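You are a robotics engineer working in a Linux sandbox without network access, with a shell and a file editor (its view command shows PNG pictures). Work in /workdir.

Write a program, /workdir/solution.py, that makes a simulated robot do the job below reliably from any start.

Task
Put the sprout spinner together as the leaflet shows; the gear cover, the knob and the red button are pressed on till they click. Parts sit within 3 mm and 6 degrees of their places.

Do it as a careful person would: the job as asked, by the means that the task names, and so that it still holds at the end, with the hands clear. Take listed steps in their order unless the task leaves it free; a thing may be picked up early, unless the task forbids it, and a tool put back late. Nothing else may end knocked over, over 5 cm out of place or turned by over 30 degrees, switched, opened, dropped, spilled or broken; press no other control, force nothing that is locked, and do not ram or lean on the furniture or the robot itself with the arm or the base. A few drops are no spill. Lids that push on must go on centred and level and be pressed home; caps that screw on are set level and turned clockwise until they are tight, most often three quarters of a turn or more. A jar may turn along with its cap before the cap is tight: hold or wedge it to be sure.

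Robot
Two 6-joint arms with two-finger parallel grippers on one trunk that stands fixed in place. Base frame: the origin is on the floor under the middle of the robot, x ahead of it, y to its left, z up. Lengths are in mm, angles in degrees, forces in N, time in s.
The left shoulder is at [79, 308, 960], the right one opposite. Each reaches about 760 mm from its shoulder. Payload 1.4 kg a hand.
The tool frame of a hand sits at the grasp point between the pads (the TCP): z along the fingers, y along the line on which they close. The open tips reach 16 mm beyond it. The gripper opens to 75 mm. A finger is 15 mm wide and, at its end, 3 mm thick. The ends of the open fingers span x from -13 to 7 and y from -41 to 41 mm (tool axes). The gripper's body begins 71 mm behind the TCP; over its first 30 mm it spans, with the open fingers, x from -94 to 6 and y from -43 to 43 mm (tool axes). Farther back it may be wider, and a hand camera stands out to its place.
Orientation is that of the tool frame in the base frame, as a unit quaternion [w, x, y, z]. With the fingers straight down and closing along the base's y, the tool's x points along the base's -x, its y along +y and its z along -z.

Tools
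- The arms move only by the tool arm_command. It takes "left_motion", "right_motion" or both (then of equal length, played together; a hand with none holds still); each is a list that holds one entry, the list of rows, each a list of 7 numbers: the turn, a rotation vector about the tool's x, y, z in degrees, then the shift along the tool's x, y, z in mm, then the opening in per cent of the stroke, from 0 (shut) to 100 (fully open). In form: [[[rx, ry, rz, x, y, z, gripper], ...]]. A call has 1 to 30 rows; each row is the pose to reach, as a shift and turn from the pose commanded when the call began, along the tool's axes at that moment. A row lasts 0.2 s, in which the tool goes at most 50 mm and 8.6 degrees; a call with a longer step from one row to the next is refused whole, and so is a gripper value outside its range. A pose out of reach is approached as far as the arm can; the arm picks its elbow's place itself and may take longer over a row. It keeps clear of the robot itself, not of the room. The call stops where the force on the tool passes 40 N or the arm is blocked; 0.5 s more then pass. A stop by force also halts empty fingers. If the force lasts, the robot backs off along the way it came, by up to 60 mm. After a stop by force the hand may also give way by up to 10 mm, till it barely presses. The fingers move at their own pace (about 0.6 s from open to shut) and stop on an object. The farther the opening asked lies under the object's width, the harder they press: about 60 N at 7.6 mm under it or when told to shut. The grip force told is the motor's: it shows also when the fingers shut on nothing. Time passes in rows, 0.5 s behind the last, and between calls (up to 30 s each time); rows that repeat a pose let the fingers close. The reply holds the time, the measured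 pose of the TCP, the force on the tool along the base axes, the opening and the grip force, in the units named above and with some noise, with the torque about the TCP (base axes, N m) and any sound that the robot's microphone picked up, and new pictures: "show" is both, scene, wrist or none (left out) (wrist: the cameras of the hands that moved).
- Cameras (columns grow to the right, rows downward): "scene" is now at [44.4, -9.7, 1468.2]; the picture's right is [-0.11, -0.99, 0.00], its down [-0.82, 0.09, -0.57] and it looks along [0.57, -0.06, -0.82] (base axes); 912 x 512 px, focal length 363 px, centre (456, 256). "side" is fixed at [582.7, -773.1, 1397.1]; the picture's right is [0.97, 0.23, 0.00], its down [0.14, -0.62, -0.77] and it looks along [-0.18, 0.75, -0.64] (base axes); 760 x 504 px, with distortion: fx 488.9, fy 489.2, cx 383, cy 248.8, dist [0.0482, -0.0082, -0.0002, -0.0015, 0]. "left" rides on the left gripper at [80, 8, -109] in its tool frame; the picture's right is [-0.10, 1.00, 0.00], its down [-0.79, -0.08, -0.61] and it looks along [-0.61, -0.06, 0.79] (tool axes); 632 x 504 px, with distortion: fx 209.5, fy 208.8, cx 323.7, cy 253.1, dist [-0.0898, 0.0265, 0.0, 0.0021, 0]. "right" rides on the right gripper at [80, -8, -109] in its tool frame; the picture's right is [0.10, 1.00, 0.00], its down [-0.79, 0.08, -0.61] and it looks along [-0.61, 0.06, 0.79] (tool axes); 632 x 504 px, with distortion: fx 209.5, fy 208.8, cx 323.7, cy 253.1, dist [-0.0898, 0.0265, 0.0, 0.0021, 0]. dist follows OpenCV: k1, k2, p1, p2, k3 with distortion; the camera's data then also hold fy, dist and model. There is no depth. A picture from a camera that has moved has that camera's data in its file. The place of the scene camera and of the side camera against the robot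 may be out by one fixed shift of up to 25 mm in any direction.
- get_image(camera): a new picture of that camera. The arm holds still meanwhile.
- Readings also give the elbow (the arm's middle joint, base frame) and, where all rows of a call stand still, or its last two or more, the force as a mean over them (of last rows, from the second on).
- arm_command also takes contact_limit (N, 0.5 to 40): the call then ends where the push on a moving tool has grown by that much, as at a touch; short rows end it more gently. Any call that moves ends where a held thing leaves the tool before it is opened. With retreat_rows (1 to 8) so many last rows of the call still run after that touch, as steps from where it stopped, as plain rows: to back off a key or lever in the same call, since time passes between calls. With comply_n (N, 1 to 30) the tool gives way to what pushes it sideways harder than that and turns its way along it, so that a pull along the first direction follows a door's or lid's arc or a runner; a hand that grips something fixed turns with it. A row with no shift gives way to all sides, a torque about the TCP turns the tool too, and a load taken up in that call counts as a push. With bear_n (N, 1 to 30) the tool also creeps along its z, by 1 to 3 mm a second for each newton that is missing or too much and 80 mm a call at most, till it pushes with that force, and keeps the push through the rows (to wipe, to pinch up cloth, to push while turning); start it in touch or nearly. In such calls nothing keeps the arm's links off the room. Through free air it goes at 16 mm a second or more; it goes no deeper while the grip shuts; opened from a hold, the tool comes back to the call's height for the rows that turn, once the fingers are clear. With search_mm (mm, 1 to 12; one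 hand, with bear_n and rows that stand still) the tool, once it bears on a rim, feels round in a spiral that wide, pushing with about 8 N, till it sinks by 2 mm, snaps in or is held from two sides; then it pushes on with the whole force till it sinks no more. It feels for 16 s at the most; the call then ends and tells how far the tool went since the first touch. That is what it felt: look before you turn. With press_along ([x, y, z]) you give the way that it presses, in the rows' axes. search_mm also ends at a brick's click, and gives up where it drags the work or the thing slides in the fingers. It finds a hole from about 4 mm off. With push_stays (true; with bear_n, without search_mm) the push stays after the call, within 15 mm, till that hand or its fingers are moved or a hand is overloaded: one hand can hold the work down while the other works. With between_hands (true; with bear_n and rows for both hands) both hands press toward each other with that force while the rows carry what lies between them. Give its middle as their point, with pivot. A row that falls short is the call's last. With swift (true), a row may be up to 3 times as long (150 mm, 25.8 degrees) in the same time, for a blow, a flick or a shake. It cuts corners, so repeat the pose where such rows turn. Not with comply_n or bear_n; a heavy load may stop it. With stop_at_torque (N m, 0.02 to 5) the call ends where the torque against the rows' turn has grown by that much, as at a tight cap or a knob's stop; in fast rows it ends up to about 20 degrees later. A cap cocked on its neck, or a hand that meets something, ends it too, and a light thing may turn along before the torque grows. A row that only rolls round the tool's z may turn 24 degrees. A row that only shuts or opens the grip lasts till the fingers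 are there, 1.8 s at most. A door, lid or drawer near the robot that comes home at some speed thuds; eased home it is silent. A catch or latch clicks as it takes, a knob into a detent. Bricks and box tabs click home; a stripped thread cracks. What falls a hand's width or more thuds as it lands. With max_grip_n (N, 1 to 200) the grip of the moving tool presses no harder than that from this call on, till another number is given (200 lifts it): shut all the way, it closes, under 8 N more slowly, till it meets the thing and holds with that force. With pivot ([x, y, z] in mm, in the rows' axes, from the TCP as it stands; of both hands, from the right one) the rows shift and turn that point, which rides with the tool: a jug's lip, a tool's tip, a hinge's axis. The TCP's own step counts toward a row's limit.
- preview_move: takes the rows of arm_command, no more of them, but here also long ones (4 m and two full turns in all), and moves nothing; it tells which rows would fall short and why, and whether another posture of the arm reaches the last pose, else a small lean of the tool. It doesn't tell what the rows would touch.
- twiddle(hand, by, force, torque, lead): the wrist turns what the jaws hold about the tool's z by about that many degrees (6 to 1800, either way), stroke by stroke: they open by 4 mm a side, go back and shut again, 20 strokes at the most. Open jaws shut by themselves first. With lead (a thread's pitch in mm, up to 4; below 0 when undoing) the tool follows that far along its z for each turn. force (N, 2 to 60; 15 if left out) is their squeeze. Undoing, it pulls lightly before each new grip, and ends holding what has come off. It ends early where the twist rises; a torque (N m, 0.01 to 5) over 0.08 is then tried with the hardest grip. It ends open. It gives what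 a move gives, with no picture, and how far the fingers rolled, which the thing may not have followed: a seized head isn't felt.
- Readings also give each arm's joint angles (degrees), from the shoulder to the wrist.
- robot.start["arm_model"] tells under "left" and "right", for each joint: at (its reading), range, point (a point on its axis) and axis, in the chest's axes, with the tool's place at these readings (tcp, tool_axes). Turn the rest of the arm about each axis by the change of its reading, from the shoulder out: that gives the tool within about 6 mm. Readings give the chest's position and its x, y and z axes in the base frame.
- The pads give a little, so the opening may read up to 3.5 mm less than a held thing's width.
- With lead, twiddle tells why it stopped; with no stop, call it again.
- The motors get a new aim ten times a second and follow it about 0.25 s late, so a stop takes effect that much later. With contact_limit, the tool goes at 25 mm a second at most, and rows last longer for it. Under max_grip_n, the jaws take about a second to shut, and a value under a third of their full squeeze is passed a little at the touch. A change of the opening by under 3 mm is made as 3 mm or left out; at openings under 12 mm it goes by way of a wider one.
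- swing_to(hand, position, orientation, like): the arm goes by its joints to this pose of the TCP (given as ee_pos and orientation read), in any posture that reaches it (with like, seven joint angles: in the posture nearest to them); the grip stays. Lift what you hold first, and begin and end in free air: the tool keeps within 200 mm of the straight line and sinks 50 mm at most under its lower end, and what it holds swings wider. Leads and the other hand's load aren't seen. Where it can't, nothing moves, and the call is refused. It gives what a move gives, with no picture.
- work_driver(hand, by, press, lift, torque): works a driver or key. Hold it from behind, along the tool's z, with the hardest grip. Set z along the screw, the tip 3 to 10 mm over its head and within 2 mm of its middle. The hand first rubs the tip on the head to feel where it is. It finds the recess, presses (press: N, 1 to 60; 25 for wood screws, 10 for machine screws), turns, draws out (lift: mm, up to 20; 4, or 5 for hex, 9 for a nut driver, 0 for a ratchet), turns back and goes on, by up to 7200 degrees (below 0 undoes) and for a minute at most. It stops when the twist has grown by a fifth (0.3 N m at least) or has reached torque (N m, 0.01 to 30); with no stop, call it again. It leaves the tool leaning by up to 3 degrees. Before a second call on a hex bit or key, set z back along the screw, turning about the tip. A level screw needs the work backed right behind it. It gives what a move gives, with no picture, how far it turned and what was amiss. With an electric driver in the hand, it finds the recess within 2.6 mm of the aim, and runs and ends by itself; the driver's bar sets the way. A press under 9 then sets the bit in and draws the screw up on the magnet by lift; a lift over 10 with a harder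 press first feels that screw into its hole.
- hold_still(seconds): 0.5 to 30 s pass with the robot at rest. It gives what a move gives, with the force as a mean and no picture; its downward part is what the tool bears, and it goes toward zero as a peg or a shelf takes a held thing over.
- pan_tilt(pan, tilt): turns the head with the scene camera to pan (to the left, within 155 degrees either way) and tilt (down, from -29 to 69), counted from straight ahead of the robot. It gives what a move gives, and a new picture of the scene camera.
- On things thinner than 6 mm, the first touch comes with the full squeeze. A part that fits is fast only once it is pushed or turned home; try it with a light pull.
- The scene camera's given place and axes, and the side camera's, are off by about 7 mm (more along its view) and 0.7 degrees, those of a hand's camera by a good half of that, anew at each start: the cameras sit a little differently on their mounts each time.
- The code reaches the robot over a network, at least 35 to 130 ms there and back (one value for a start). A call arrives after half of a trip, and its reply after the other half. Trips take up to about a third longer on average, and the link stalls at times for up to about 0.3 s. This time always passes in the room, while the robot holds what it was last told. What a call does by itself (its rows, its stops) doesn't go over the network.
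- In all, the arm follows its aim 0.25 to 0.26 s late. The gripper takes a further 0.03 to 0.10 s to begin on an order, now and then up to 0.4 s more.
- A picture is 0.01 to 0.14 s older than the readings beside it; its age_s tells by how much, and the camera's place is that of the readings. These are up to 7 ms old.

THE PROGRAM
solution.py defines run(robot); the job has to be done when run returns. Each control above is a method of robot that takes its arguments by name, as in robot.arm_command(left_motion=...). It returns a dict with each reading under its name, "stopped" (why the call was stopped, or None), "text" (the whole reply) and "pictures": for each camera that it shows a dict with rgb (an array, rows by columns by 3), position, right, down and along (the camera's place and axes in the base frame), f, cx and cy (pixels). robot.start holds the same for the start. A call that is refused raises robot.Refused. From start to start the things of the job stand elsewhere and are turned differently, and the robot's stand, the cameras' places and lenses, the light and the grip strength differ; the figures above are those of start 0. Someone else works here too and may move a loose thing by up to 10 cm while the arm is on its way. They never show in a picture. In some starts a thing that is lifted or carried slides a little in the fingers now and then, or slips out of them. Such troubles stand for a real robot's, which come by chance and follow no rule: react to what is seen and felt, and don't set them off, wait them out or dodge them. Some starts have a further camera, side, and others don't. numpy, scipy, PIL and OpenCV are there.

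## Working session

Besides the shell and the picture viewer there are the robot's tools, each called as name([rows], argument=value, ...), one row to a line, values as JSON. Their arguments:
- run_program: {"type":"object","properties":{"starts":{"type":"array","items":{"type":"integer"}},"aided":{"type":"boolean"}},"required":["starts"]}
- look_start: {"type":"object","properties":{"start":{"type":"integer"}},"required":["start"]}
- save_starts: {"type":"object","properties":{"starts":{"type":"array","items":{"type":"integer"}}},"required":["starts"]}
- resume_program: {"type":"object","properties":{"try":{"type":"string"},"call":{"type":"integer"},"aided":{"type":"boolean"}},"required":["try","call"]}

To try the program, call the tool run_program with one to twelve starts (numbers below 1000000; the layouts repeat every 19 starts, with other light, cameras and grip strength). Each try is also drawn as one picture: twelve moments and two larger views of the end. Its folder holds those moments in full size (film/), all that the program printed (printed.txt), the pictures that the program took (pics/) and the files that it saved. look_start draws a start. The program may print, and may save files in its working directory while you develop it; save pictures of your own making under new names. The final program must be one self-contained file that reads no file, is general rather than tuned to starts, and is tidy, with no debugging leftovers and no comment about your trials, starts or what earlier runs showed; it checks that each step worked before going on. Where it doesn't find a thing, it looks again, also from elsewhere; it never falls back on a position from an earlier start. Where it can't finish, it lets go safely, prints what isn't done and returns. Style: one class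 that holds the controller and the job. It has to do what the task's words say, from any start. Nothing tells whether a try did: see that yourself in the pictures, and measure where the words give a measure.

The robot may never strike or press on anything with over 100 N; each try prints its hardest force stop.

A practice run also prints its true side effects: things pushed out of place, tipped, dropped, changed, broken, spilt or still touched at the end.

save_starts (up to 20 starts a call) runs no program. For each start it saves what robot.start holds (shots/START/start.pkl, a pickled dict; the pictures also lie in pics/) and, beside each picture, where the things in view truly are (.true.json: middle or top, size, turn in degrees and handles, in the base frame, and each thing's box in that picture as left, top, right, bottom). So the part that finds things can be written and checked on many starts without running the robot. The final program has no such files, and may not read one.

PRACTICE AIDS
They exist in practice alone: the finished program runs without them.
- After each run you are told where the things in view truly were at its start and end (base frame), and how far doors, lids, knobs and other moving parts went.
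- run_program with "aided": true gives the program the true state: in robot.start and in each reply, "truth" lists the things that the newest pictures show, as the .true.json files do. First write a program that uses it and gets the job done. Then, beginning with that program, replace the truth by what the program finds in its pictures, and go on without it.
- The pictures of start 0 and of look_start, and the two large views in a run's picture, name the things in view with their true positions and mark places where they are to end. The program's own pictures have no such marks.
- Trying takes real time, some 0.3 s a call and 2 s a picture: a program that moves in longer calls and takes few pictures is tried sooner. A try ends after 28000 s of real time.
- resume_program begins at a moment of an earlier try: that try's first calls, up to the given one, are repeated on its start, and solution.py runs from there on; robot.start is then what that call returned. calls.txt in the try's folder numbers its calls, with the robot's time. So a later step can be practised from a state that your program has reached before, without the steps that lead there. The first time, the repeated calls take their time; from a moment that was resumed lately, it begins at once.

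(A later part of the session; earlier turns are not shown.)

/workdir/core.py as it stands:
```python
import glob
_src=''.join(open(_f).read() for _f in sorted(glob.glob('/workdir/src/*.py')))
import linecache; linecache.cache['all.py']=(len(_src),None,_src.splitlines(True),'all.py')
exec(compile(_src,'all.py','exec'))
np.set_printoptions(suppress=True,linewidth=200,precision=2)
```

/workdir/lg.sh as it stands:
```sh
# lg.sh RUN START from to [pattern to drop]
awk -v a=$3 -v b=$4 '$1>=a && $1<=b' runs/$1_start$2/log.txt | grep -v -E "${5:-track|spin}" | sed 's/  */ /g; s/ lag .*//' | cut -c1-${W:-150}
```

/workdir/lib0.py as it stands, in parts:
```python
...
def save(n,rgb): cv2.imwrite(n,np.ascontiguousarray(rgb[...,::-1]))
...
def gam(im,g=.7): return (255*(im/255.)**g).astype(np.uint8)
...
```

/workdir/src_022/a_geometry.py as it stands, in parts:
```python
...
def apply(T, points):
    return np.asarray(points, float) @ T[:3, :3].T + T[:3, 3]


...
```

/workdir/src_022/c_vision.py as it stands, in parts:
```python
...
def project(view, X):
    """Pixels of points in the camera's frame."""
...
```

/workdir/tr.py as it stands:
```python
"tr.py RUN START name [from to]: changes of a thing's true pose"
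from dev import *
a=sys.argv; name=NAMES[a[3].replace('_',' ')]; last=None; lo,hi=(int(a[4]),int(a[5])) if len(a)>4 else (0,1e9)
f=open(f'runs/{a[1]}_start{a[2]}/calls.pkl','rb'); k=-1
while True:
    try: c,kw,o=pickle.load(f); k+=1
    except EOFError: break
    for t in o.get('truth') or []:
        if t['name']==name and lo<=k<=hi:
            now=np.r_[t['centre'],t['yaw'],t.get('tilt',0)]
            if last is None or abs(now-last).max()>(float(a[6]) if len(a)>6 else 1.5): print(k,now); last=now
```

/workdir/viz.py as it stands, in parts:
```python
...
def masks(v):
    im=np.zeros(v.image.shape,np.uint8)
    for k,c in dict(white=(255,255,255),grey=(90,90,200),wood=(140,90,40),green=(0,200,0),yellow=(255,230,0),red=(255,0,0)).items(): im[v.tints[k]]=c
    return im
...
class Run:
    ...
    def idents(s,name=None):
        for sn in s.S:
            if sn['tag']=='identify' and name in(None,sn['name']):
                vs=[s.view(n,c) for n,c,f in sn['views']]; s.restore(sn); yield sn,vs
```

View /workdir/v/a.png

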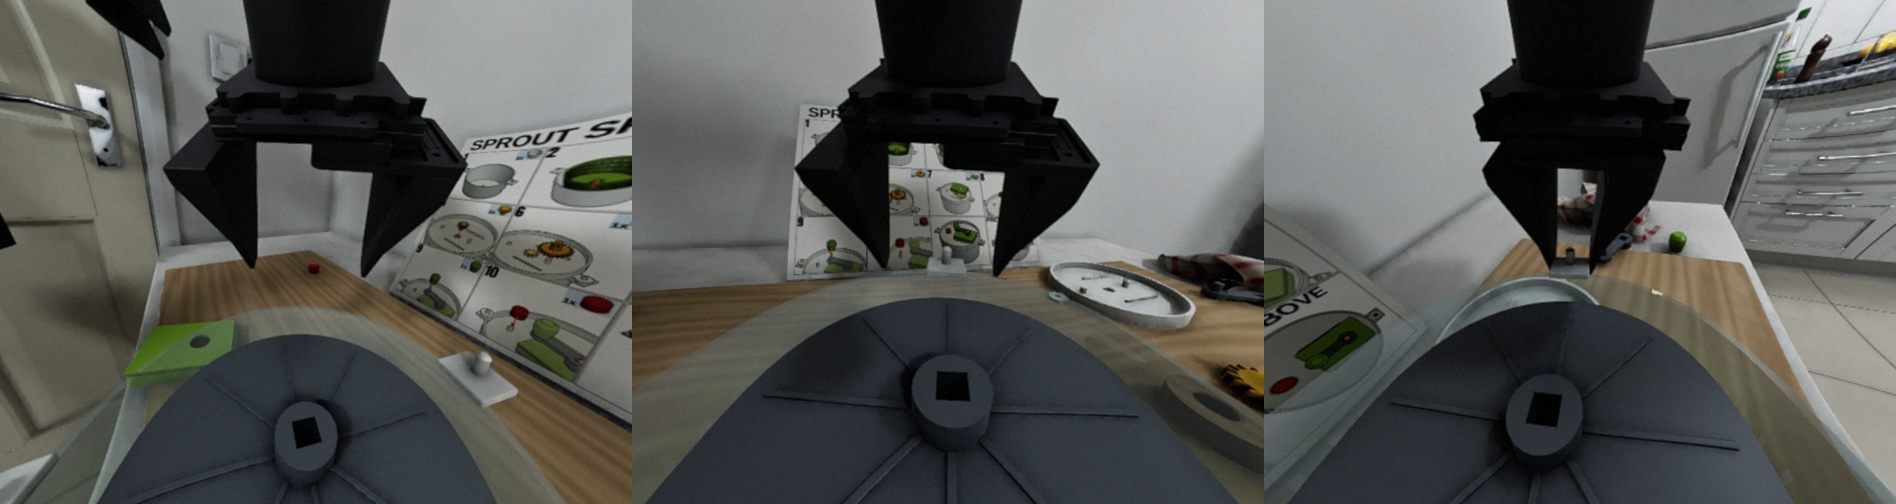

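```bash
cd /workdir && grep -n "FIT crank" runs/022_start74/log.txt | head -3; W=190 bash lg.sh 022 74 325 366 'TRUE|load'; python tr.py 022 74 crank 0 420 1
```

```text
702:339 FIT crank
729:355 FIT crank
771:376 FIT crank
325 glide -7.9 went -6.9 over 1.0 F [ 0.2 -0.2 0.5] (0.1 0.0 14.0 y0.3 t0.2)
326 glide -5.0 went -4.0 over 2.0 F [-0.6 0.6 -0.1] (1.0 -0.3 10.0 y0.3 t0.2)
327 glide -5.0 went -4.1 over 2.9 F [0.5 0.1 1.1] (0.9 -0.4 6.0 y0.3 t0.4)
328 glide -5.0 went -4.5 over 3.4 F [-0.6 0.1 0. ] (1.9 -0.1 1.5 y0.3 t0.4)
329 glide -5.0 went -2.4 over 6.0 F [0.6 0.1 1.7] (2.2 -0.2 -0.9 y0.3 t0.6)
330 glide -3.0 went -0.2 over 8.8 F [-0.4 -0.4 3.2] (2.7 0.2 -1.0 y0.3 t0.8)
331 track left board OK q0.68 c1.00 s1 d[ 0.2 -0.2 0.1 0.1 0.2 0.1]
331 track left lid OK q0.66 c1.00 s1 d[ 0.5 -0.2 -0.2 -0.1 -0. 0. ]
331 track left bowl OK q0.43 c1.00 s3 d[-0.1 -0.1 0.9 0. -0. 0. ]
331 track left small gear NO -
331 track left large gear OK q0.34 c0.73 s1 d[-0.2 -0.1 0.2 0. 0.2 0.3]
331 track left gear cover OK q0.60 c0.99 s0 d[ 0.1 -0. 0.1 -0.2 0.4 0. ] | q0.60 c0.99 s0 d[ 0.1 -0. 0.1 -0.2 0.4 0.1]
332 press 9 [] over 8.8 (2.7 -0.6 -0.8 y0.6 t1.3)
333 press 15 [] over 9.0 (2.9 0.4 -0.6 y0.7 t1.2)
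334 press 21 [] over 8.8 (2.8 -0.5 -0.8 y0.6 t1.2)
335 !! None ['heard: snap']
335 press 24.5 ['gear cover'] over 7.6 (2.8 -0.7 -1.9 y0.9 t1.0)
335 WORK gear cover 0 True 11 h -1.9
336 glide 5.1 went 0.6 over 3.1 F [-0.7 1.6 -0.6] (2.7 -0.0 -1.4 y0.8 t0.8)
337 grip 65.7 w 65.8 f 0.1
338 glide 31.2 went 23.8 over -7.2 F [-5. 4.3 -1.7] 
339 glide 5.0 went 5.6 over -6.6 F [ 1.3 -1.1 -1.2] 
339 FIT crank
341 track right board OK q0.81 c1.00 s1 d[-1.3 -0.2 1.5 0.1 -0.2 0. ]
341 track right bowl NO -
342 track right board OK q0.65 c1.00 s3 d[ 1.7 -0.6 -0.2 -0.1 0.4 -0.2]
342 track right bowl OK q0.26 c1.00 s1 d[-1.4 0.2 -1.1 -0. -0. -0.1]
342 IDENT crank 0.21 (529.6 -414.8 745.1 y167.5 t6.4) 0.7s
344 track right board OK q0.80 c1.00 s1 d[ 0.2 0.3 0.4 -0.1 -0.1 0.2]
344 track right bowl OK q0.27 c1.00 s2 d[-0.7 0.5 -0.3 0. 0.1 -0.1]
344 track right large gear OK q0.25 c0.99 s1 d[ 0.1 0.5 -0.3 -0. -0.1 0. ]
345 track right board OK q0.69 c1.00 s3 d[-0.4 1.9 0.6 -0.2 -0. -0.1]
345 track right bowl OK q0.39 c1.00 s1 d[-0.6 0.1 -0.2 0. -0.1 0.1]
345 track right large gear OK q0.28 c1.00 s1 d[-0. -0.4 0.3 -0. -0. -0. ]
345 square large gear [ 0. -81.82 81.82 -16.36] [0.23 0.22 0.2 0.2 ] (507.1 -18.6 835.8 y62.2 t0.2)
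345 PLAN crank right cost 0.8 pitch 24/30 yaw 18/2 w 24.0 to (507.1 -18.6 855.4 y152.2 t0.2) 0.4s
345 TAKE crank
346 track right board OK q0.68 c1.00 s1 d[-0.2 -0.5 -0.4 0.1 -0.1 0.1]
346 track right bowl OK q0.26 c1.00 s1 d[ 1.3 0.4 0.3 -0.1 -0. -0.1]
346 track right crank OK q0.13 c0.87 s2 d[-0.7 -1.1 -0.1 -0.4 0.1 -0. ] | q0.19 c0.83 s95 d[-5.8 -1.5 -2.2 0.3 -4.7 2.8]
349 settle 3 miss 0.18 dz 0.4
350 track right crank OK q0.13 c0.80 s1 d[-0.1 -0.6 -0.4 -0. -0.2 0.1]
351 glide -16.6 went -16.2 over 0.3 F [0.6 1. 0.4] 
351 descend left -0.5
352 grip 0 w 16.4 f 52.5
353 grip 25.4 w 25.5 f 0.0
354 glide 31.7 went 21.9 over -9.1 F [ 0.2 -0.2 -0.3] 
355 glide 5.0 went 5.7 over -8.4 F [ 0.4 0.1 -1.5] 
355 >>> the fingers did not close on the crank
355 FIT crank
356 track right board OK q0.91 c1.00 s0 d[ 0.3 -0.9 -0.7 0.1 0. -0.1]
356 track right bowl NO -
357 track right board OK q0.67 c1.00 s1 d[ 1.7 0.1 0. 0.1 0. -0.1]
357 track right bowl OK q0.16 c1.00 s5 d[-2.9 0.4 -2.4 -0.4 -0.3 -0.6]
357 IDENT crank 0.38 (495.3 -401.9 755.2 y-15.6 t119.3) 0.8s
359 track right board OK q0.79 c1.00 s1 d[ 1.2 0.4 0.7 -0.1 0.1 0.1]
359 track right bowl OK q0.29 c1.00 s1 d[ 0.4 0.3 0.4 0. 0.1 -0.1]
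359 track right large gear OK q0.25 c1.00 s1 d[-0.3 -0.6 0.1 -0.1 0. 0.1]
360 track right board OK q0.68 c1.00 s4 d[-1. 1.5 0.8 -0.2 -0.2 -0.2]
360 track right bowl NO q0.10 c1.00 s0 d[-0.1 -0.1 -0. 0. -0. 0. ]
360 track right large gear OK q0.25 c0.93 s2 d[-0.7 -0.1 0. -0. 0. 0.1]
360 square large gear [ 0. -81.82 81.82 -16.36] [0.19 0.18 0.18 0.17] (507.0 -18.5 835.8 y62.2 t0.3)
360 PLAN crank None
360 PLAN crank None
360 LYING crank None
360 LYING crank right cost 60.6 pitch 19/55 yaw -106/9 w 66.0 to (468.2 -257.6 763.8 y98.9 t45.0) 0.4s
360 TAKE crank
361 track right board OK q0.67 c1.00 s1 d[ 1. 0.4 -0.1 0.1 -0.1 0.3]
361 track right bowl NO -
361 track right crank OK q0.43 c0.92 s4 d[-1.5 -0.4 -0.1 0.3 -0.2 -0.3] | q0.40 c0.91 s26 d[-1.6 -0.4 -1.1 0.2 1. -3.5]
363 settle 2 miss 0.57 dz -0.2
364 track right crank OK q0.38 c0.87 s3 d[-0.8 1.2 0.7 -0.2 -0. -0.2]
365 glide -15.7 went -12.2 over 3.5 F [-0.8 0.1 1.2] 
366 glide -3.5 went -3.3 over 3.8 F [-0.9 0.9 0.4] 
366 descend left -0.5
0 [ 516. -411.  749.  -11.  119.]
352 [ 516. -413.  750.  -15.  121.]
353 [ 516. -413.  749.  -15.  119.]
367 [ 518. -413.  750.  -15.  119.]
368 [ 515. -412.  764.  -15.  119.]
369 [ 478. -235.  832.   98.   48.]
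370 [ 477. -235.  806.   98.   48.]
371 [ 474. -231.  786.   99.   48.]
372 [ 473. -232.  779.   99.   48.]
373 [ 473. -232.  773.   99.   48.]
375 [ 468. -233.  767.   94.    0.]
387 [ 467. -233.  769.   93.    9.]
388 [ 466. -234.  784.   93.    9.]
389 [ 456. -236.  813. -154.   96.]
390 [ 457. -235.  800. -155.   96.]
391 [ 457. -235.  793. -155.   96.]
392 [ 457. -236.  788. -155.   96.]
393 [ 499. -373.   34.  164.  114.]
394 [ 518. -408.    7. -130.  167.]
```

```bash
cd /workdir && W=200 bash lg.sh 022 74 367 397 'TRUE|board|bowl|large gear'; python pv.py 022 74 crank 341 342 346 377 378 384 385 389 size=300; grep -n "def guesses" -B1 -A75 src/g_seeing.py
```

```text
367 grip 0 w 64.5 f 51.9
367 track right crank OK q0.32 c0.90 s8 d[-0.4 -0.6 0.3 0.5 1.7 -4.7]
368 glide 25.0 went 15.4 over -5.7 F [-0.3 0.2 -1.6] 
368 track right crank OK q0.35 c0.86 s1 d[-0. 0. 0.8 -0.4 -0.1 0.6] | q0.47 c0.88 s20 d[ 0.4 -0.2 0.5 -3.3 -0.8 3.8]
368 load crank True [-0. -0. 0.3 -0.4 -3.1 -0.9] w 64.5 
370 track right crank OK q0.47 c0.45 s1 d[-0.3 -0.1 1.3 0.1 0.5 0.3] | q0.37 c0.55 s208 d[ 0.3 3.7 -5. 19.4 1.1 2.1]
370 load crank True [-0.5 -0.2 1. -0.9 -2.9 -1.1] w 64.5 
371 settle 1 miss 0.58 dz 0.7
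372 glide -7.0 went -6.9 over 0.2 F [ 0.6 -1.2 1. ] 
373 glide -7.0 went -5.7 over 1.4 F [ 0. 0.2 -0.3] 
374 glide -1.3 went -0.4 over 2.4 F [-0.7 0. 1.2] 
374 descend left 0.1
375 grip 75.0 w 74.6 f 0.0
376 glide 33.0 went 27.3 over -3.6 F [ 0.2 0.8 -0.5] 
376 FIT crank
378 IDENT crank 0.23 (465.3 -258.6 766.1 y97.0 t153.0) 0.8s
380 PLAN crank None
380 PLAN crank None
380 LYING crank None
380 LYING crank right cost 93.2 pitch 39/64 yaw -267/-56 w 13.6 to (462.1 -239.0 767.0 y170.3 t77.0) 0.5s
380 TAKE crank
382 track right crank OK q0.47 c0.97 s1 d[ 0.2 -0.3 1.6 0.2 0.3 0.2] | q0.48 c0.97 s1 d[ 0.2 -0.2 1.5 0.5 0.3 0.4]
384 settle 2 miss 0.26 dz 1.5
385 track right crank OK q0.52 c0.95 s1 d[ 0.1 -0. 1.4 0.1 0.2 -0.1]
386 glide -17.6 went -17.2 over 0.4 F [-1.5 -0.4 1.2] 
386 descend left -0.4
387 grip 0 w 13.5 f 52.0
387 track right crank OK q0.47 c0.97 s1 d[ 0.1 0.2 -1.1 0.2 0.7 -0.5]
388 glide 21.9 went 15.9 over -5.1 F [ 0.2 -0.9 -0.3] 
388 track right crank OK q0.62 c0.96 s0 d[-0. -0.1 0.4 0.4 0.4 -0.4] | q0.65 c0.96 s10 d[ 0. 0.2 -0.1 4.6 0.2 0.9]
388 load crank True [-0.4 -0.2 -0.5 -0.1 0.5 -1.5] w 13.5 
389 track right crank OK q0.47 c0.85 s1 d[-0.1 -0.2 1.4 0.3 0.3 0. ] | q0.55 c0.84 s37 d[ 0.5 1.1 -1.7 6.9 0.6 1.4]
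389 load crank True [-0.5 -0.2 -0.3 -0.3 0.7 -1.7] w 13.3 
390 settle 1 miss 0.99 dz 0.0
391 glide -7.0 went -7.2 over -0.1 F [0.7 0.8 0.2] 
392 glide -6.1 went -5.4 over 0.6 F [-0.9 0.7 2. ] 
392 descend left -0.1
393 !! None ['heard: thud']
393 grip 29.3 w 29.4 f 0.1
394 glide 29.8 went 25.0 over -6.0 F [-1.2 1.4 -1.6] 
394 FIT crank
396 IDENT crank 0 0.1s
173-
174:    def guesses(self, views, name, point):
175-        """Poses that a part near this point may have: as last seen, upright, or as the outline of its colour suggests."""
176-        part, normals, offsets = self.parts[name], [], []
177-        found = [self.at(name, "board")] if name in self.known else []
178-        if part.tint == "white":
179-            return found + [shift(*point - part.centre)]
180-        for view in views:
181-            camera = self.at(view.frame, "board")
182-            planes = outline_planes(view, self.free_mask(view, name) > 0, apply(inv(camera), point), part.radius)
183-            if planes is None:
184-                return found
185-            normals.append(planes @ camera[:3, :3].T)
186-            offsets.append(normals[-1] @ camera[:3, 3])
187-        fits = fit_outlines(part, np.vstack(normals), np.concatenate(offsets))
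188-        return found + [T for misfit, T in fits if misfit < 1.25 * fits[0][0] + 0.15 or T[2, 2] > 0.98]
189-
190-    def identify(self, views, name, point):
191-        """Settles a part's pose from views of a point in the board's frame; False where it isn't there."""
192-        belief, part, trials = (self.P.copy(), dict(self.nodes)), self.parts[name], []
193-
194-        def refit(T, covariance):
195-            self.P, self.nodes = belief[0].copy(), dict(belief[1])
196-            self.add(name, "board", T, covariance)
197-            fits = [self.track(view, name) for view in views]
198-            return sum(fit.quality * min(fit.cover / 0.85, 1) for fit in fits if fit) / len(views)
199-
200-        for T in self.guesses(views, name, point):
201-            if part.tint == "white":
202-                refit(T, doubt(5, 1, 0.5, 1))
203-                self.turn_by(views, name, part.key)
204-                T = self.nodes[name].value
205-            quality = refit(T, doubt(4, 1, 1, 3) if part.tint == "white" else doubt(2.5, 2.5, 5, 5))
206-            T, afloat = self.nodes[name].value, self.distances(apply(self.at(name), part.cloud), (name,)).min()
207-            trials.append((quality * (1.25 if T[2, 2] > 0.98 else 1) / (1 + (afloat / 8) ** 2), T))
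208-        merit, T = max(trials, key=lambda trial: trial[0], default=(0, None))
209-        if merit < 0.1:
210-            self.P, self.nodes = belief
211-            return False
212-        if part.key and part.tint != "white":
213-            self.add(name, "board", T, 0)
214-            self.turn_by(views, name, part.key)
215-            T = self.nodes[name].value
216-        refit(T, doubt(1.5, 1.5, 3, 2))
217-        self.rest(name)
218-        self.known.add(name)
219-        return merit
```

View /workdir/v/a.png

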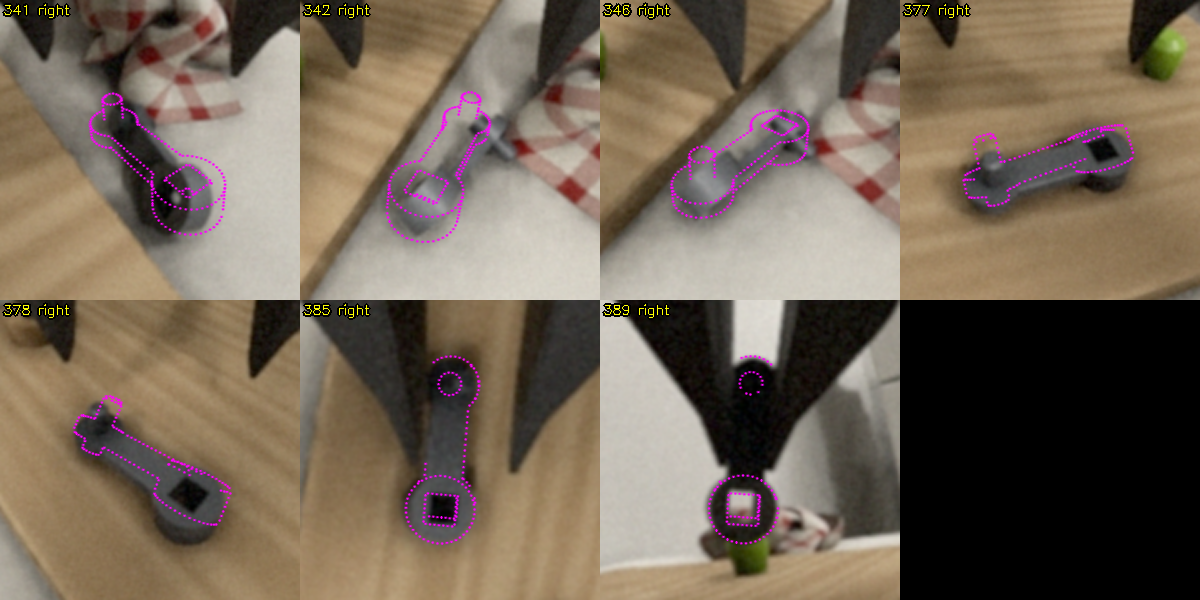

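```bash
cd /workdir && sed -n '1,131p;160,172p' src/g_seeing.py
```

```text
    # ------------------------------------------------------------ seeing

    def shoot(self, camera):
        """A view from the last reply's picture, or a new one; its camera's pose stays in the filter for a while."""
        if camera not in (self.reply.get("pictures") or {}):
            reply = self.robot.get_image(camera=camera)
            self.listen(reply)
            self.reply = {**self.reply, "pictures": reply["pictures"]}
        view = make_view(self.reply["pictures"].pop(camera))
        view.tints = tint_masks(view.image, self.white.setdefault(camera, white_level(view.image)))
        view.frame = self.views.pop(0).frame if len(self.views) == len(VIEWS) else VIEWS[len(self.views)]
        view.side, view.hand = camera, []
        self.attach(view.frame, None, like=camera + " camera")
        if camera in self.arms:
            tool, width = self.at(camera, camera + " camera"), self.arms[camera].width
            view.hand = [(self.fingers[s], tool @ shift(y=s * width / 2)) for s in (-1, 1)] + [(self.palm, tool)]
        self.views.append(view)
        return view

    def around(self, view, name):
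        """What else may stand before or behind a thing in a view."""
        others = [(self.parts[other].shape, self.at(other, view.frame)) for other in sorted(self.known - {name})]
        board = self.at("board", view.frame)
        return view.hand + others + [(self.ring, board)] + [(self.board, board @ shift(z=-1.5))] * (name != "board")

    def match(self, view, name, extra=0.0, guess=None):
        """Fits a thing's edges to a view from where it is believed or guessed to be; None where too little of it shows."""
        shape = self.board if name == "board" else self.parts[name].shape
        prior, J = self.relative(name, view.frame)
        others, up = self.around(view, name), self.at(view.frame)[2, :3]
        distance, radius = norm(apply(prior, (shape.low + shape.high) / 2)), norm(shape.high - shape.low) / 3
        pixel, sight = distance / view.focal[0], twice(turn_onto(UP, prior[:3, 3]))
        tilt = 0.1 + 0.3 * pixel / radius / DEG
        floor = sight @ doubt(0.08 + 0.15 * pixel, 0.2 + 0.3 * pixel * distance / radius, tilt, tilt) @ sight.T
        spread = J @ self.P @ J.T + floor
        T, near = (prior, spread + extra) if guess is None else (guess, extra)
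        middle = T
        for search in (True, False):
            edges = expected_edges(view, shape, T, others, up)
            if edges.trust.sum() < 12 or edges.shown < 0.2 and name not in ("bowl", *self.placed):
                return None
            fit = fit_edges(view, edges, T, middle, near, search)
            T = fit.T
        soften = np.linalg.inv(np.eye(6) + fit.told @ floor)
        fit.told, fit.pull = soften @ fit.told, soften @ fit.pull
        fit.surprise = gap(T, prior) @ np.linalg.solve(spread, gap(T, prior))
        fit.cover = self.coverage(view, name, T, others)
        fit.good = fit.quality * min(fit.cover / 0.7, 1) > 0.11 and fit.cover > 0.25
        return fit

    def coverage(self, view, name, T, others):
        """The share of a part's unhidden bulk at T that shows the part's colour."""
        if name == "board" or self.parts[name].tint == "white":
            return 1.0
        X = apply(T, self.parts[name].inner)
        X = X[in_picture(view, X)]
        for shape, at in others + [(self.glass, self.at(bowl, view.frame)) for bowl in self.known & {"bowl"}]:
            Y = apply(inv(at), X - 3 * unit(X))
            X = X[np.isinf(first_hit(shape, Y, np.broadcast_to(inv(at)[:3, 3], Y.shape)))]
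        tint = self.parts[name].tint
        mask = (view.tints[tint] | view.tints["shade"] & (tint == "grey")).astype(np.float32)
        return sample(mask, project(view, X)[None]).mean() if len(X) > 8 else 1.0

    def track(self, view, name, slip=None):
        """Updates the belief from a view. slip is how far the thing may have moved unnoticed, in the room's axes."""
        fit = self.match(view, name)
        if slip is not None:
            camera = twice(self.at(view.frame))
            wide = self.match(view, name, camera.T @ slip @ camera)
            if wide and wide.good and wide.surprise > 16 and (not fit or not fit.good or fit.surprise > 25
                                                              or wide.quality > 1.25 * fit.quality):
                parent = twice(self.at(self.nodes[name].parent))
                self.loosen(name, parent.T @ slip @ parent)
                fit, wide.surprise = wide, 0
        if fit and fit.good and fit.surprise < 30:
            self.absorb(name, view.frame, fit.T, fit.told, fit.pull)
            return fit
        return None

    def look(self, side, but=()):
        """A hand's picture, in which the board and the nearest large parts tell where that hand truly is."""
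        view = self.shoot(side)
        large = [name for name in self.known if name not in but and name != self.arms[side].held
                 and self.parts[name].radius > 45 and self.nodes[name].parent == "board"]
        for name in ["board"] + sorted(large, key=lambda name: norm(self.at(name, view.frame)[:3, 3]))[:2]:
            self.track(view, name)
        return view

    def calibrate_mount(self, side):
        """Finds where the camera sits on its hand from the outline of the fingers."""
        view = self.shoot(side)
        prior, J = self.relative(side, side + " camera")
        fit = fit_edges(view, finger_edges(self.arms[side].width), prior, prior, J @ self.P @ J.T)
        soften = np.linalg.inv(np.eye(6) + fit.told @ doubt(0.15, 0.4, 0.15, 0.1))
        if fit.quality > 0.4:
            self.absorb(side, side + " camera", fit.T, soften @ fit.told, soften @ fit.pull)
        return fit

    def find_board(self, view):
        prior, J = self.relative("board", view.frame)
        spread = J @ self.P @ J.T + doubt(2, 2, 0.2, 0.2)
        near = np.linalg.inv(np.linalg.inv(spread) + np.linalg.inv(doubt(6, 10, 1.2, 0.8)))
        fit = self.match(view, "board", near, fit_board(view, prior, spread))
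        if fit and fit.quality > 0.25:
            self.absorb("board", view.frame, fit.T, fit.told, fit.pull)
            return True
        return False

    def free_mask(self, view, name):
        """The pixels of a part's colour; those that the fingers or another known thing may account for count less."""
        part = self.parts[name]
        mask, free = view.tints[part.tint], np.ones(view.image.shape[:2], np.float32)
        bodies = [(other == "bowl", 0.6 * (self.parts[other].tint != part.tint),
                   apply(self.at(other, view.frame), self.parts[other].hull)) for other in self.known - {name}]
        bodies += [(False, 0.6 * (part.tint != "grey"), apply(T, shape.corners)) for shape, T in view.hand[:2]]
        for _, share, X in sorted(bodies, key=lambda body: (body[0], norm(body[2].mean(0))), reverse=True):
            if (X[:, 2] > 15).all():
                outline = cv2.convexHull(project(view, X).astype(np.int32))
                cv2.polylines(cv2.fillConvexPoly(free, outline, share), [outline], True, share, 3)
        return mask * free

    def spot(self, view, name, tried=(), level=0.0):
        """The likeliest place of a part's middle at this level, in the board's frame, leaving out the places tried."""
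        part = self.parts[name]
        places, score = patch_scores(view, self.free_mask(view, name), self.at("board", view.frame) @ shift(z=level),
                                     part.tint == "white", *part.spot)
        for place in tried:
            score[norm(places[..., :2] - place[:2]) < part.spot[0] + 20] = -1
        return places.reshape(-1, 3)[score.argmax()] + (level + part.centre[2]) * UP if score.max() > 0.12 else None

                if len(edges.P):
                    sums[k] += edge_support(view, edges, T @ pose(rz(spin)), blur)
        scores = sums[:, 0] / (sums[:, 1] + 0.3 * sums[:, 1].mean() + 1)
        self.nodes[name].value = self.nodes[name].value @ pose(rz(spins[scores.argmax()]))
        return scores

    def rest(self, name):
        """A part that stands about upright on the board or the table, and leans on nothing, does so exactly."""
        T, part = self.at(name, "board"), self.parts[name]
        level = 0.0 if apply(T, part.cloud)[:, 2].mean() > part.centre[2] - BOARD[2] / 2 else -BOARD[2]
        flat = pose(turn_onto(T[:3, 2], UP) @ T[:3, :3], (*T[:2, 3], level))
        if angle(T[:3, 2], UP) < 14 and abs(apply(T, part.cloud) - apply(flat, part.cloud))[:, 2].mean() < 3.5:
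            self.assume(name, "board", flat, doubt(1e3, 0.3, 0.2, 1e3))
```

```bash
cd /workdir && grep -n "^def " src/c_vision.py src/b_parts.py; sed -n '/^def outline_planes/,$p' src/c_vision.py; sed -n '/^def tint_masks/,/^def /p' src/c_vision.py; grep -n -i "crank" src/b_parts.py; sed -n '/^def make_part(/,/^def /p' src/b_parts.py
```

```text
src/c_vision.py:10:def make_view(picture):
src/c_vision.py:19:def project(view, X):
src/c_vision.py:29:def rays(view, pixels):
src/c_vision.py:37:def sample(image, pixels):
src/c_vision.py:42:def in_picture(view, X, margin=6):
src/c_vision.py:47:def expected_edges(view, shape, T, others, up, limit=420):
src/c_vision.py:93:def edge_slopes(view, edges, T):
src/c_vision.py:103:def edge_response(view, edges, u, n, reach):
src/c_vision.py:116:def fit_edges(view, edges, T, prior, covariance, search=True):
src/c_vision.py:154:def edge_support(view, edges, T, blur):
src/c_vision.py:162:def white_level(image):
src/c_vision.py:170:def tint_masks(image, white):
src/c_vision.py:184:def tidy(mask, size):
src/c_vision.py:189:def fit_board(view, T, covariance):
src/c_vision.py:213:def patch_scores(view, mask, board, on_board, radius, height, length=0):
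src/c_vision.py:231:def outline_planes(view, mask, centre, radius):
src/c_vision.py:248:def fit_outlines(part, normals, offsets):
src/b_parts.py:15:def grips(face, width, gaps, spins, across=(1, 0, 0), x=0.0, cost=0.0, spare=14.0, firm=True):
src/b_parts.py:29:def make_part(solids, tint, cell, holds, spot, key=None, square=None, clear=(), symmetry=None, shading=0.45):
src/b_parts.py:42:def make_parts():
src/b_parts.py:100:def seat(on, at, entry, down, twist=0, click=False, droop=0):
src/b_parts.py:127:def finger_shape(side):
src/b_parts.py:133:def hand_cloud(*openings):
src/b_parts.py:147:def finger_edges(opening):
def outline_planes(view, mask, centre, radius):
    """Normals of planes through the camera that touch the patch of the mask nearest to centre, or None."""
    size = view.focal[0] * radius / norm(centre)
    joined = cv2.morphologyEx(mask.astype(np.uint8), cv2.MORPH_CLOSE, np.ones((3, 3), np.uint8))
    _, labels, stats, middles = cv2.connectedComponentsWithStats(cv2.morphologyEx(joined, cv2.MORPH_OPEN, np.ones((2, 2), np.uint8)))
    off = norm(middles - project(view, centre)) / (size + 25)
    merit = np.where(off < 1.5, np.minimum(stats[:, 4] / size ** 2, 1) * np.exp(-off ** 2), 0)[1:]
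    if not len(merit) or merit.max() < 0.08:
        return None
    corners = cv2.convexHull(np.argwhere(labels == 1 + merit.argmax())[:, ::-1].astype(np.float32))[:, 0]
    sights = rays(view, corners - 0.5 + 0.3 * unit(corners - corners.mean(0)))
    axis = unit(sights.mean(0))
    t = np.arange(24) * np.pi / 12
    out = np.c_[np.cos(t), np.sin(t), 0 * t] @ turn_onto(UP, axis).T
    return unit(out - np.outer(((sights / (sights @ axis)[:, None]) @ out.T).max(0), axis))


def fit_outlines(part, normals, offsets):
    """Poses at which the part touches these planes (normal . x = offset), each with its misfit in mm."""
    corners = part.hull[::1 + len(part.hull) // 160]

    def misfit(R):
        reach = offsets - np.concatenate([(normals @ some @ corners.T).max(2) for some in np.array_split(R, 1 + len(R) // 200)])
        weight = np.ones_like(reach)
        for _ in range(3):
            A = normals.T * weight[:, None]
            p = np.linalg.solve(A @ normals + 1e-6 * np.eye(3), A @ reach[..., None])[..., 0]
            weight = 1 / (1 + (reach - p @ normals.T) ** 2)
        return -np.log(weight).mean(1), p

    n = np.arange(150)
    height, about = 1 - 2 * n / 149, n * 2.39996
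    ups = np.c_[np.sqrt(1 - height ** 2) * np.cos(about), np.sqrt(1 - height ** 2) * np.sin(about), height]
    spins = range(0, 360, 15) if part.symmetry == 360 else [0]
    R = np.array([turn_onto(UP, up) for up in ups])[:, None] @ np.array([rz(spin) for spin in spins])
    R, dice, found = R.reshape(-1, 3, 3), np.random.RandomState(0), []
    cost = misfit(R)[0]
    for k in range(6):
        best = R[cost.argmin() if k else cost[:len(spins)].argmin()]
        like = (R * best).sum((1, 2)) > 2.5 if part.symmetry == 360 else R[:, :, 2] @ best[:, 2] > 0.75
        cost[like] = np.inf
        for scale in (7, 4, 2, 1):
            tries = Rotation.from_rotvec(np.vstack([np.zeros(3), dice.randn(40, 3)]) * scale * DEG).as_matrix() @ best
            value, p = misfit(tries)
            best, entry = tries[value.argmin()], (np.sqrt(value.min()), pose(tries[value.argmin()], p[value.argmin()]))
        found.append(entry)
    return sorted(found, key=lambda entry: entry[0])
def tint_masks(image, white):
    """The pixels of each colour. Grey plastic is bluer than a shadow, by a measure that the light on the wood gives."""
    level = np.log(image / white.astype(np.float32) + 0.06)
    a, b, bright = level[..., 0] - level[..., 1], level[..., 1] - level[..., 2], (image / white).mean(2)
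    wood, plain = (a > 0.09) & (b > a) & (b > 0.2) & (b < 0.62), (abs(a + 0.02) < 0.13) & (abs(b) < 0.18)
    lit = wood & (bright > 0.4)
    warmth, tan = (np.median((a + b)[lit]), np.median(b[lit])) if lit.sum() > 2000 else (0.55, 0.35)
    dark = plain & (bright > 0.07) & (bright < 0.55)
    grey = dark & (cv2.dilate(tidy(dark & (a + b < 1.4 * np.clip(warmth, 0.47, 0.6) - 0.75), 2), np.ones((7, 7), np.uint8)) > 0)
    yellow = (a > 0.05) & (a < 0.7) & (b > max(0.62, 1.9 * tan))
    return {"green": (a < -0.04) & (b > 0.3), "yellow": yellow, "red": a > np.clip(3 * bright + 0.2, 0.5, 0.8), "wood": wood,
            "grey": grey, "white": plain & ~grey & (bright > 0.42), "shade": plain & ~grey & (bright <= 0.42)}


def tidy(mask, size):
85:        "crank": make_part(
106:TURNED_AS = {"lid": "plate", "crank": "large gear"}
107:HIDDEN_BY = {"basket": "lid", "plate": "lid", "small gear": "gear cover", "large gear": "crank"}
115:    "crank": seat("large gear", (0, 0, 19.6), 10.4, 4.7, twist=14, droop=7),
116:    "knob": seat("crank", (44, 0, 11), 12, 5, click=True),
def make_part(solids, tint, cell, holds, spot, key=None, square=None, clear=(), symmetry=None, shading=0.45):
    """spot: radius, height and length of its patch of colour; key, square: solids that tell its turn, and the turns to try."""
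    shape = make_shape(solids, COLOURS[tint], cell, shading=shading)
    cloud = edge_points([*solids, *clear], 2.5)[0]
    filled = np.argwhere(shape.grid)
    centre = (shape.low + shape.high) / 2
    key, square = (mark and (make_shape(solids, COLOURS[tint], cell, mark[0]), mark[1]) for mark in (key, square))
    return Record(shape=shape, tint=tint, holds=np.array(holds, HOLD), spot=spot, symmetry=symmetry, centre=centre, cloud=cloud,
                  radius=norm(cloud - centre).max(), hull=cloud[ConvexHull(cloud).vertices], key=key, square=square,
                  inner=shape.low + cell * filled[np.random.RandomState(0).randint(len(filled), size=200)],
                  field=make_field([*solids, *clear], 1.5 if cell > 0.55 else 1.0))


def make_parts():
```

```bash
cd /workdir && sed -n '85,90p' src/b_parts.py; sed -n '93,160p' src/c_vision.py; cat > t50.py <<'E'
from viz import *
r=Run('runs/022_start74'); ims=[]
for sn,vs in r.idents('crank'):
    if sn['n']>380: break
    A=r.A
    for v in vs:
        c=apply(A.at('board',v.frame),sn['point']); u=project(v,c); R=70
        box=(int(u[0])-R,int(u[1])-R,int(u[0])+R,int(u[1])+R)
        a=cv2.getRectSubPix(gam(np.clip(v.image,0,255),.7),(2*R,2*R),tuple(map(float,u)))
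        m=masks(v); m[v.tints['shade']]=(70,70,70)
        b=cv2.getRectSubPix(m,(2*R,2*R),tuple(map(float,u)))
        ims.append(np.vstack([cv2.resize(x,None,fx=2,fy=2,interpolation=cv2.INTER_NEAREST)[::-1,::-1] for x in (a,b)]))
save('v/a.png',np.hstack(ims))
E
python t50.py
```

```text
        "crank": make_part(
            [rod(12, 0, 11.1), box(0, 44, -6.8, 6.8, 5.1, 11), rod(10, 5.1, 11, (44, 0)),
             rod(3.9, 0, 23, (44, 0), bevel=1.1), cube(10.9, 0, 11.1, cut=True)], "grey", 0.3,
            grips((0, 11), 24, (2.2, 4), range(45, 136, 15))
            + grips((0, 11), 13.6, (2.2, 4), (0,), across=(0, 1, 0), x=22, cost=1)
            + grips((0, 14), 66, (1,), (0,), x=21, cost=4, firm=False), (10, 9, 44), symmetry=360),
def edge_slopes(view, edges, T):
    """Pixels and normals of the edges, and how far a nudge of T moves each along its normal."""
    X = apply(T, edges.P)
    u = project(view, X)
    t = unit(project(view, X + 0.2 * edges.tangent @ T[:3, :3].T) - u)
    n = np.c_[-t[:, 1], t[:, 0]]
    G = np.stack([((project(view, X + 0.01 * e) - u) * n).sum(1) / 0.01 for e in np.eye(3)], 1)
    return u, n, np.c_[G, np.cross(X - T[:3, 3], G)]


def edge_response(view, edges, u, n, reach):
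    """For each edge and each half pixel across it: the step found there, as a share of the expected one."""
    offsets = np.arange(-reach - 1, reach + 1.01, 0.5)
    line = u[:, None] + offsets[:, None] * n[:, None]
    along = np.c_[n[:, 1], -n[:, 0]][:, None]
    colour = sum(sample(view.image, line + a * along) for a in (-0.7, 0.7)) / 2 + DARK
    if reach > 3:
        level = (np.log(colour) * edges.filters[:, None]).sum(2)
    else:
        level = (colour * (edges.filters / colour.mean(1))[:, None]).sum(2)
    return 1.6 * (level[:, 4:] - level[:, :-4])


def fit_edges(view, edges, T, prior, covariance, search=True):
    """The pose near the prior at which the edges lie on the picture's, with what the picture tells of it."""
    stiffness = np.linalg.inv(covariance)
    if search:
        spread, dice = np.linalg.cholesky(covariance), np.random.RandomState(0)
        for scale in (1.0, 0.55, 0.3, 0.15):
            u, n, J = edge_slopes(view, edges, T)
            pixels = scale * np.median(norm(J @ spread))
            if pixels < 0.45:
                break
            few, reach = slice(None, None, 1 + len(u) // 220), int(np.clip(3.5 * pixels, 4, 24))
            found = np.clip(edge_response(view, edges, u, n, reach)[few], 0, 0.7) * edges.trust[few, None]
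            found = cv2.GaussianBlur(found.astype(np.float32), (0, 1), 0.3 + 0.5 * pixels)
            tries = np.vstack([np.zeros(6), dice.randn(900, 6) @ spread.T * scale * 1.2])
            at = np.clip(np.rint((tries @ J[few].T + reach) * 2), 0, 4 * reach).astype(int)
            off = tries + gap(T, prior)
            score = found[np.arange(len(found)), at].mean(1) - 0.0015 * ((off @ stiffness) * off).sum(1)
            T = nudge(T, tries[score.argmax()])
    for width in (1.5, 1.0, 0.7, 0.7):
        u, n, J = edge_slopes(view, edges, T)
        found, offsets = edge_response(view, edges, u, n, 3), np.arange(-2.5, 2.6, 0.5)
        a, b, c = found[:, :-2], found[:, 1:-1], found[:, 2:]
        merit = np.where((b > a) & (b >= c) & (b > 0.08), np.minimum(b, 1) * np.exp(-(offsets / width) ** 2 / 4), 0)
        best = (np.arange(len(u)), merit.argmax(1))
        miss = (offsets + 0.25 * (a - c) / np.minimum(a - 2 * b + c, -1e-6))[best]
        strength = np.where(merit[best] > 0, np.clip(b[best] / 0.4 - 0.2, 0, 1), 0)
        step = np.zeros(6)
        for _ in range(3):
            left = miss - J @ step
            weight = edges.trust * strength / (1 + (left / (0.6 * width)) ** 2) ** 2
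            told = J.T @ (J * weight[:, None]) / EDGE_NOISE ** 2
            pull = J.T @ (weight * miss) / EDGE_NOISE ** 2
            step = np.linalg.solve(told + stiffness, pull - stiffness @ gap(T, prior))
        T = nudge(T, step)
    agree = edges.trust * strength * np.exp(-(miss - J @ step) ** 2 / 1.0)
    return Record(T=T, told=told, pull=pull - told @ step, quality=agree.sum() / edges.trust.sum())


def edge_support(view, edges, T, blur):
    """How much of the expected steps the picture shows within about blur pixels of the edges."""
    u, n, _ = edge_slopes(view, edges, T)
    found = np.clip(edge_response(view, edges, u, n, 4), 0, 0.7)
    near = np.exp(-0.5 * (np.arange(-4, 4.1, 0.5) / blur) ** 2)
    return (found @ near / near.sum() * edges.trust).sum(), edges.trust.sum()
Traceback (most recent call last):
  File "/workdir/t50.py", line 7, in <module>
    c=apply(A.at('board',v.frame),sn['point']); u=project(v,c); R=70
                                  ~~^^^^^^^^^
KeyError: 'point'
```

View /workdir/v/a.png

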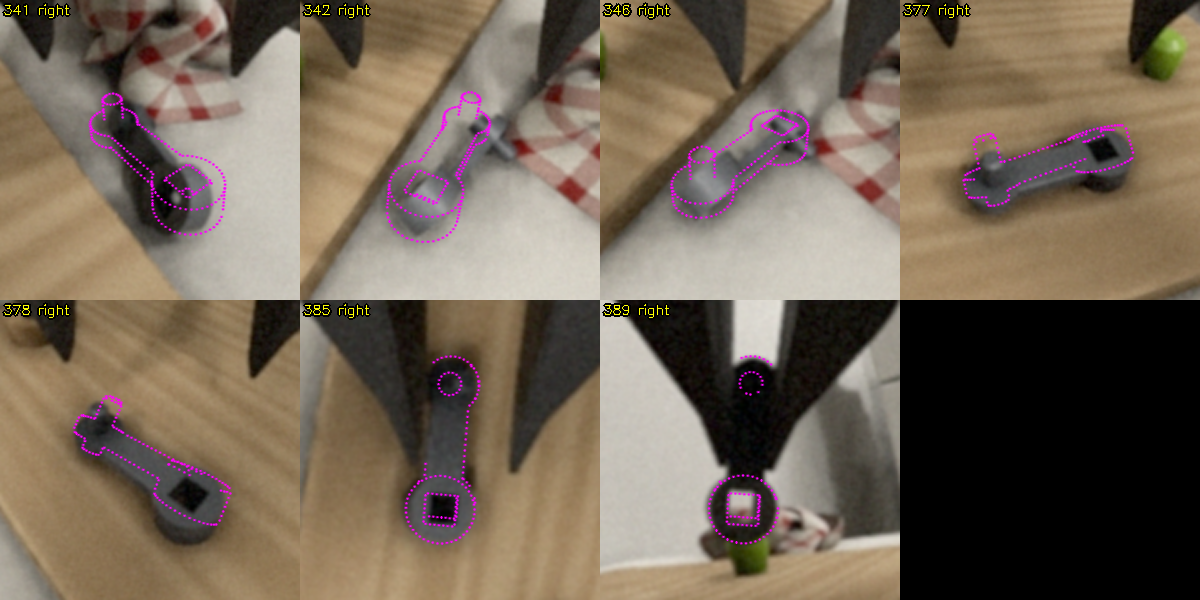

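```bash
cd /workdir && grep -n "def identify" -A12 dev.py; sed -i "s/sn\['point'\]/sn['place']/" t50.py; python - <<'E'
from viz import *
r=Run('runs/022_start74')
print([k for k in next(x for x in r.S if x['tag']=='identify')])
E
```

```text
89:    def identify(s,views,name,place):
90-        s.dump('identify',name=name,place=place,views=[(v.n,v.side,v.frame) for v in views])
91-        s.depth+=1; t=time.process_time(); r=super().identify(views,name,place); s.depth-=1
92-        s.log('IDENT',name,round(r,2),ps(s.at(name)) if r else '','%.1fs'%(time.process_time()-t)); return r
93-    def showplan(s,tag,name,p,t):
94-        if p:
95-            H=s.at(name)@p.hold['tool']; E=p.goal@p.hold['tool']
96-            s.log(tag,name,p.side,'cost %.1f'%p.cost,'pitch %.0f/%.0f yaw %.0f/%.0f'%(angle(H[:3,2],-UP),angle(E[:3,2],-UP),heading(H[:3,1])-90,heading(E[:3,1])-90),'w',p.hold['width'],'to',ps(p.goal),'%.1fs'%(time.process_time()-t))
97-        else: s.log(tag,name,None)
98-        return p
99-    def plan(s,name,goals,**k):
100-        t=time.process_time(); s.dump('plan',name=name); return s.showplan('PLAN',name,super().plan(name,goals,**k),t)
101-    def plan_lying(s,side,name,*a):
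['tag', 'n', 'state', 'name', 'place', 'views']
```

```bash
cd /workdir && python t50.py
```

```text
(no output)
```

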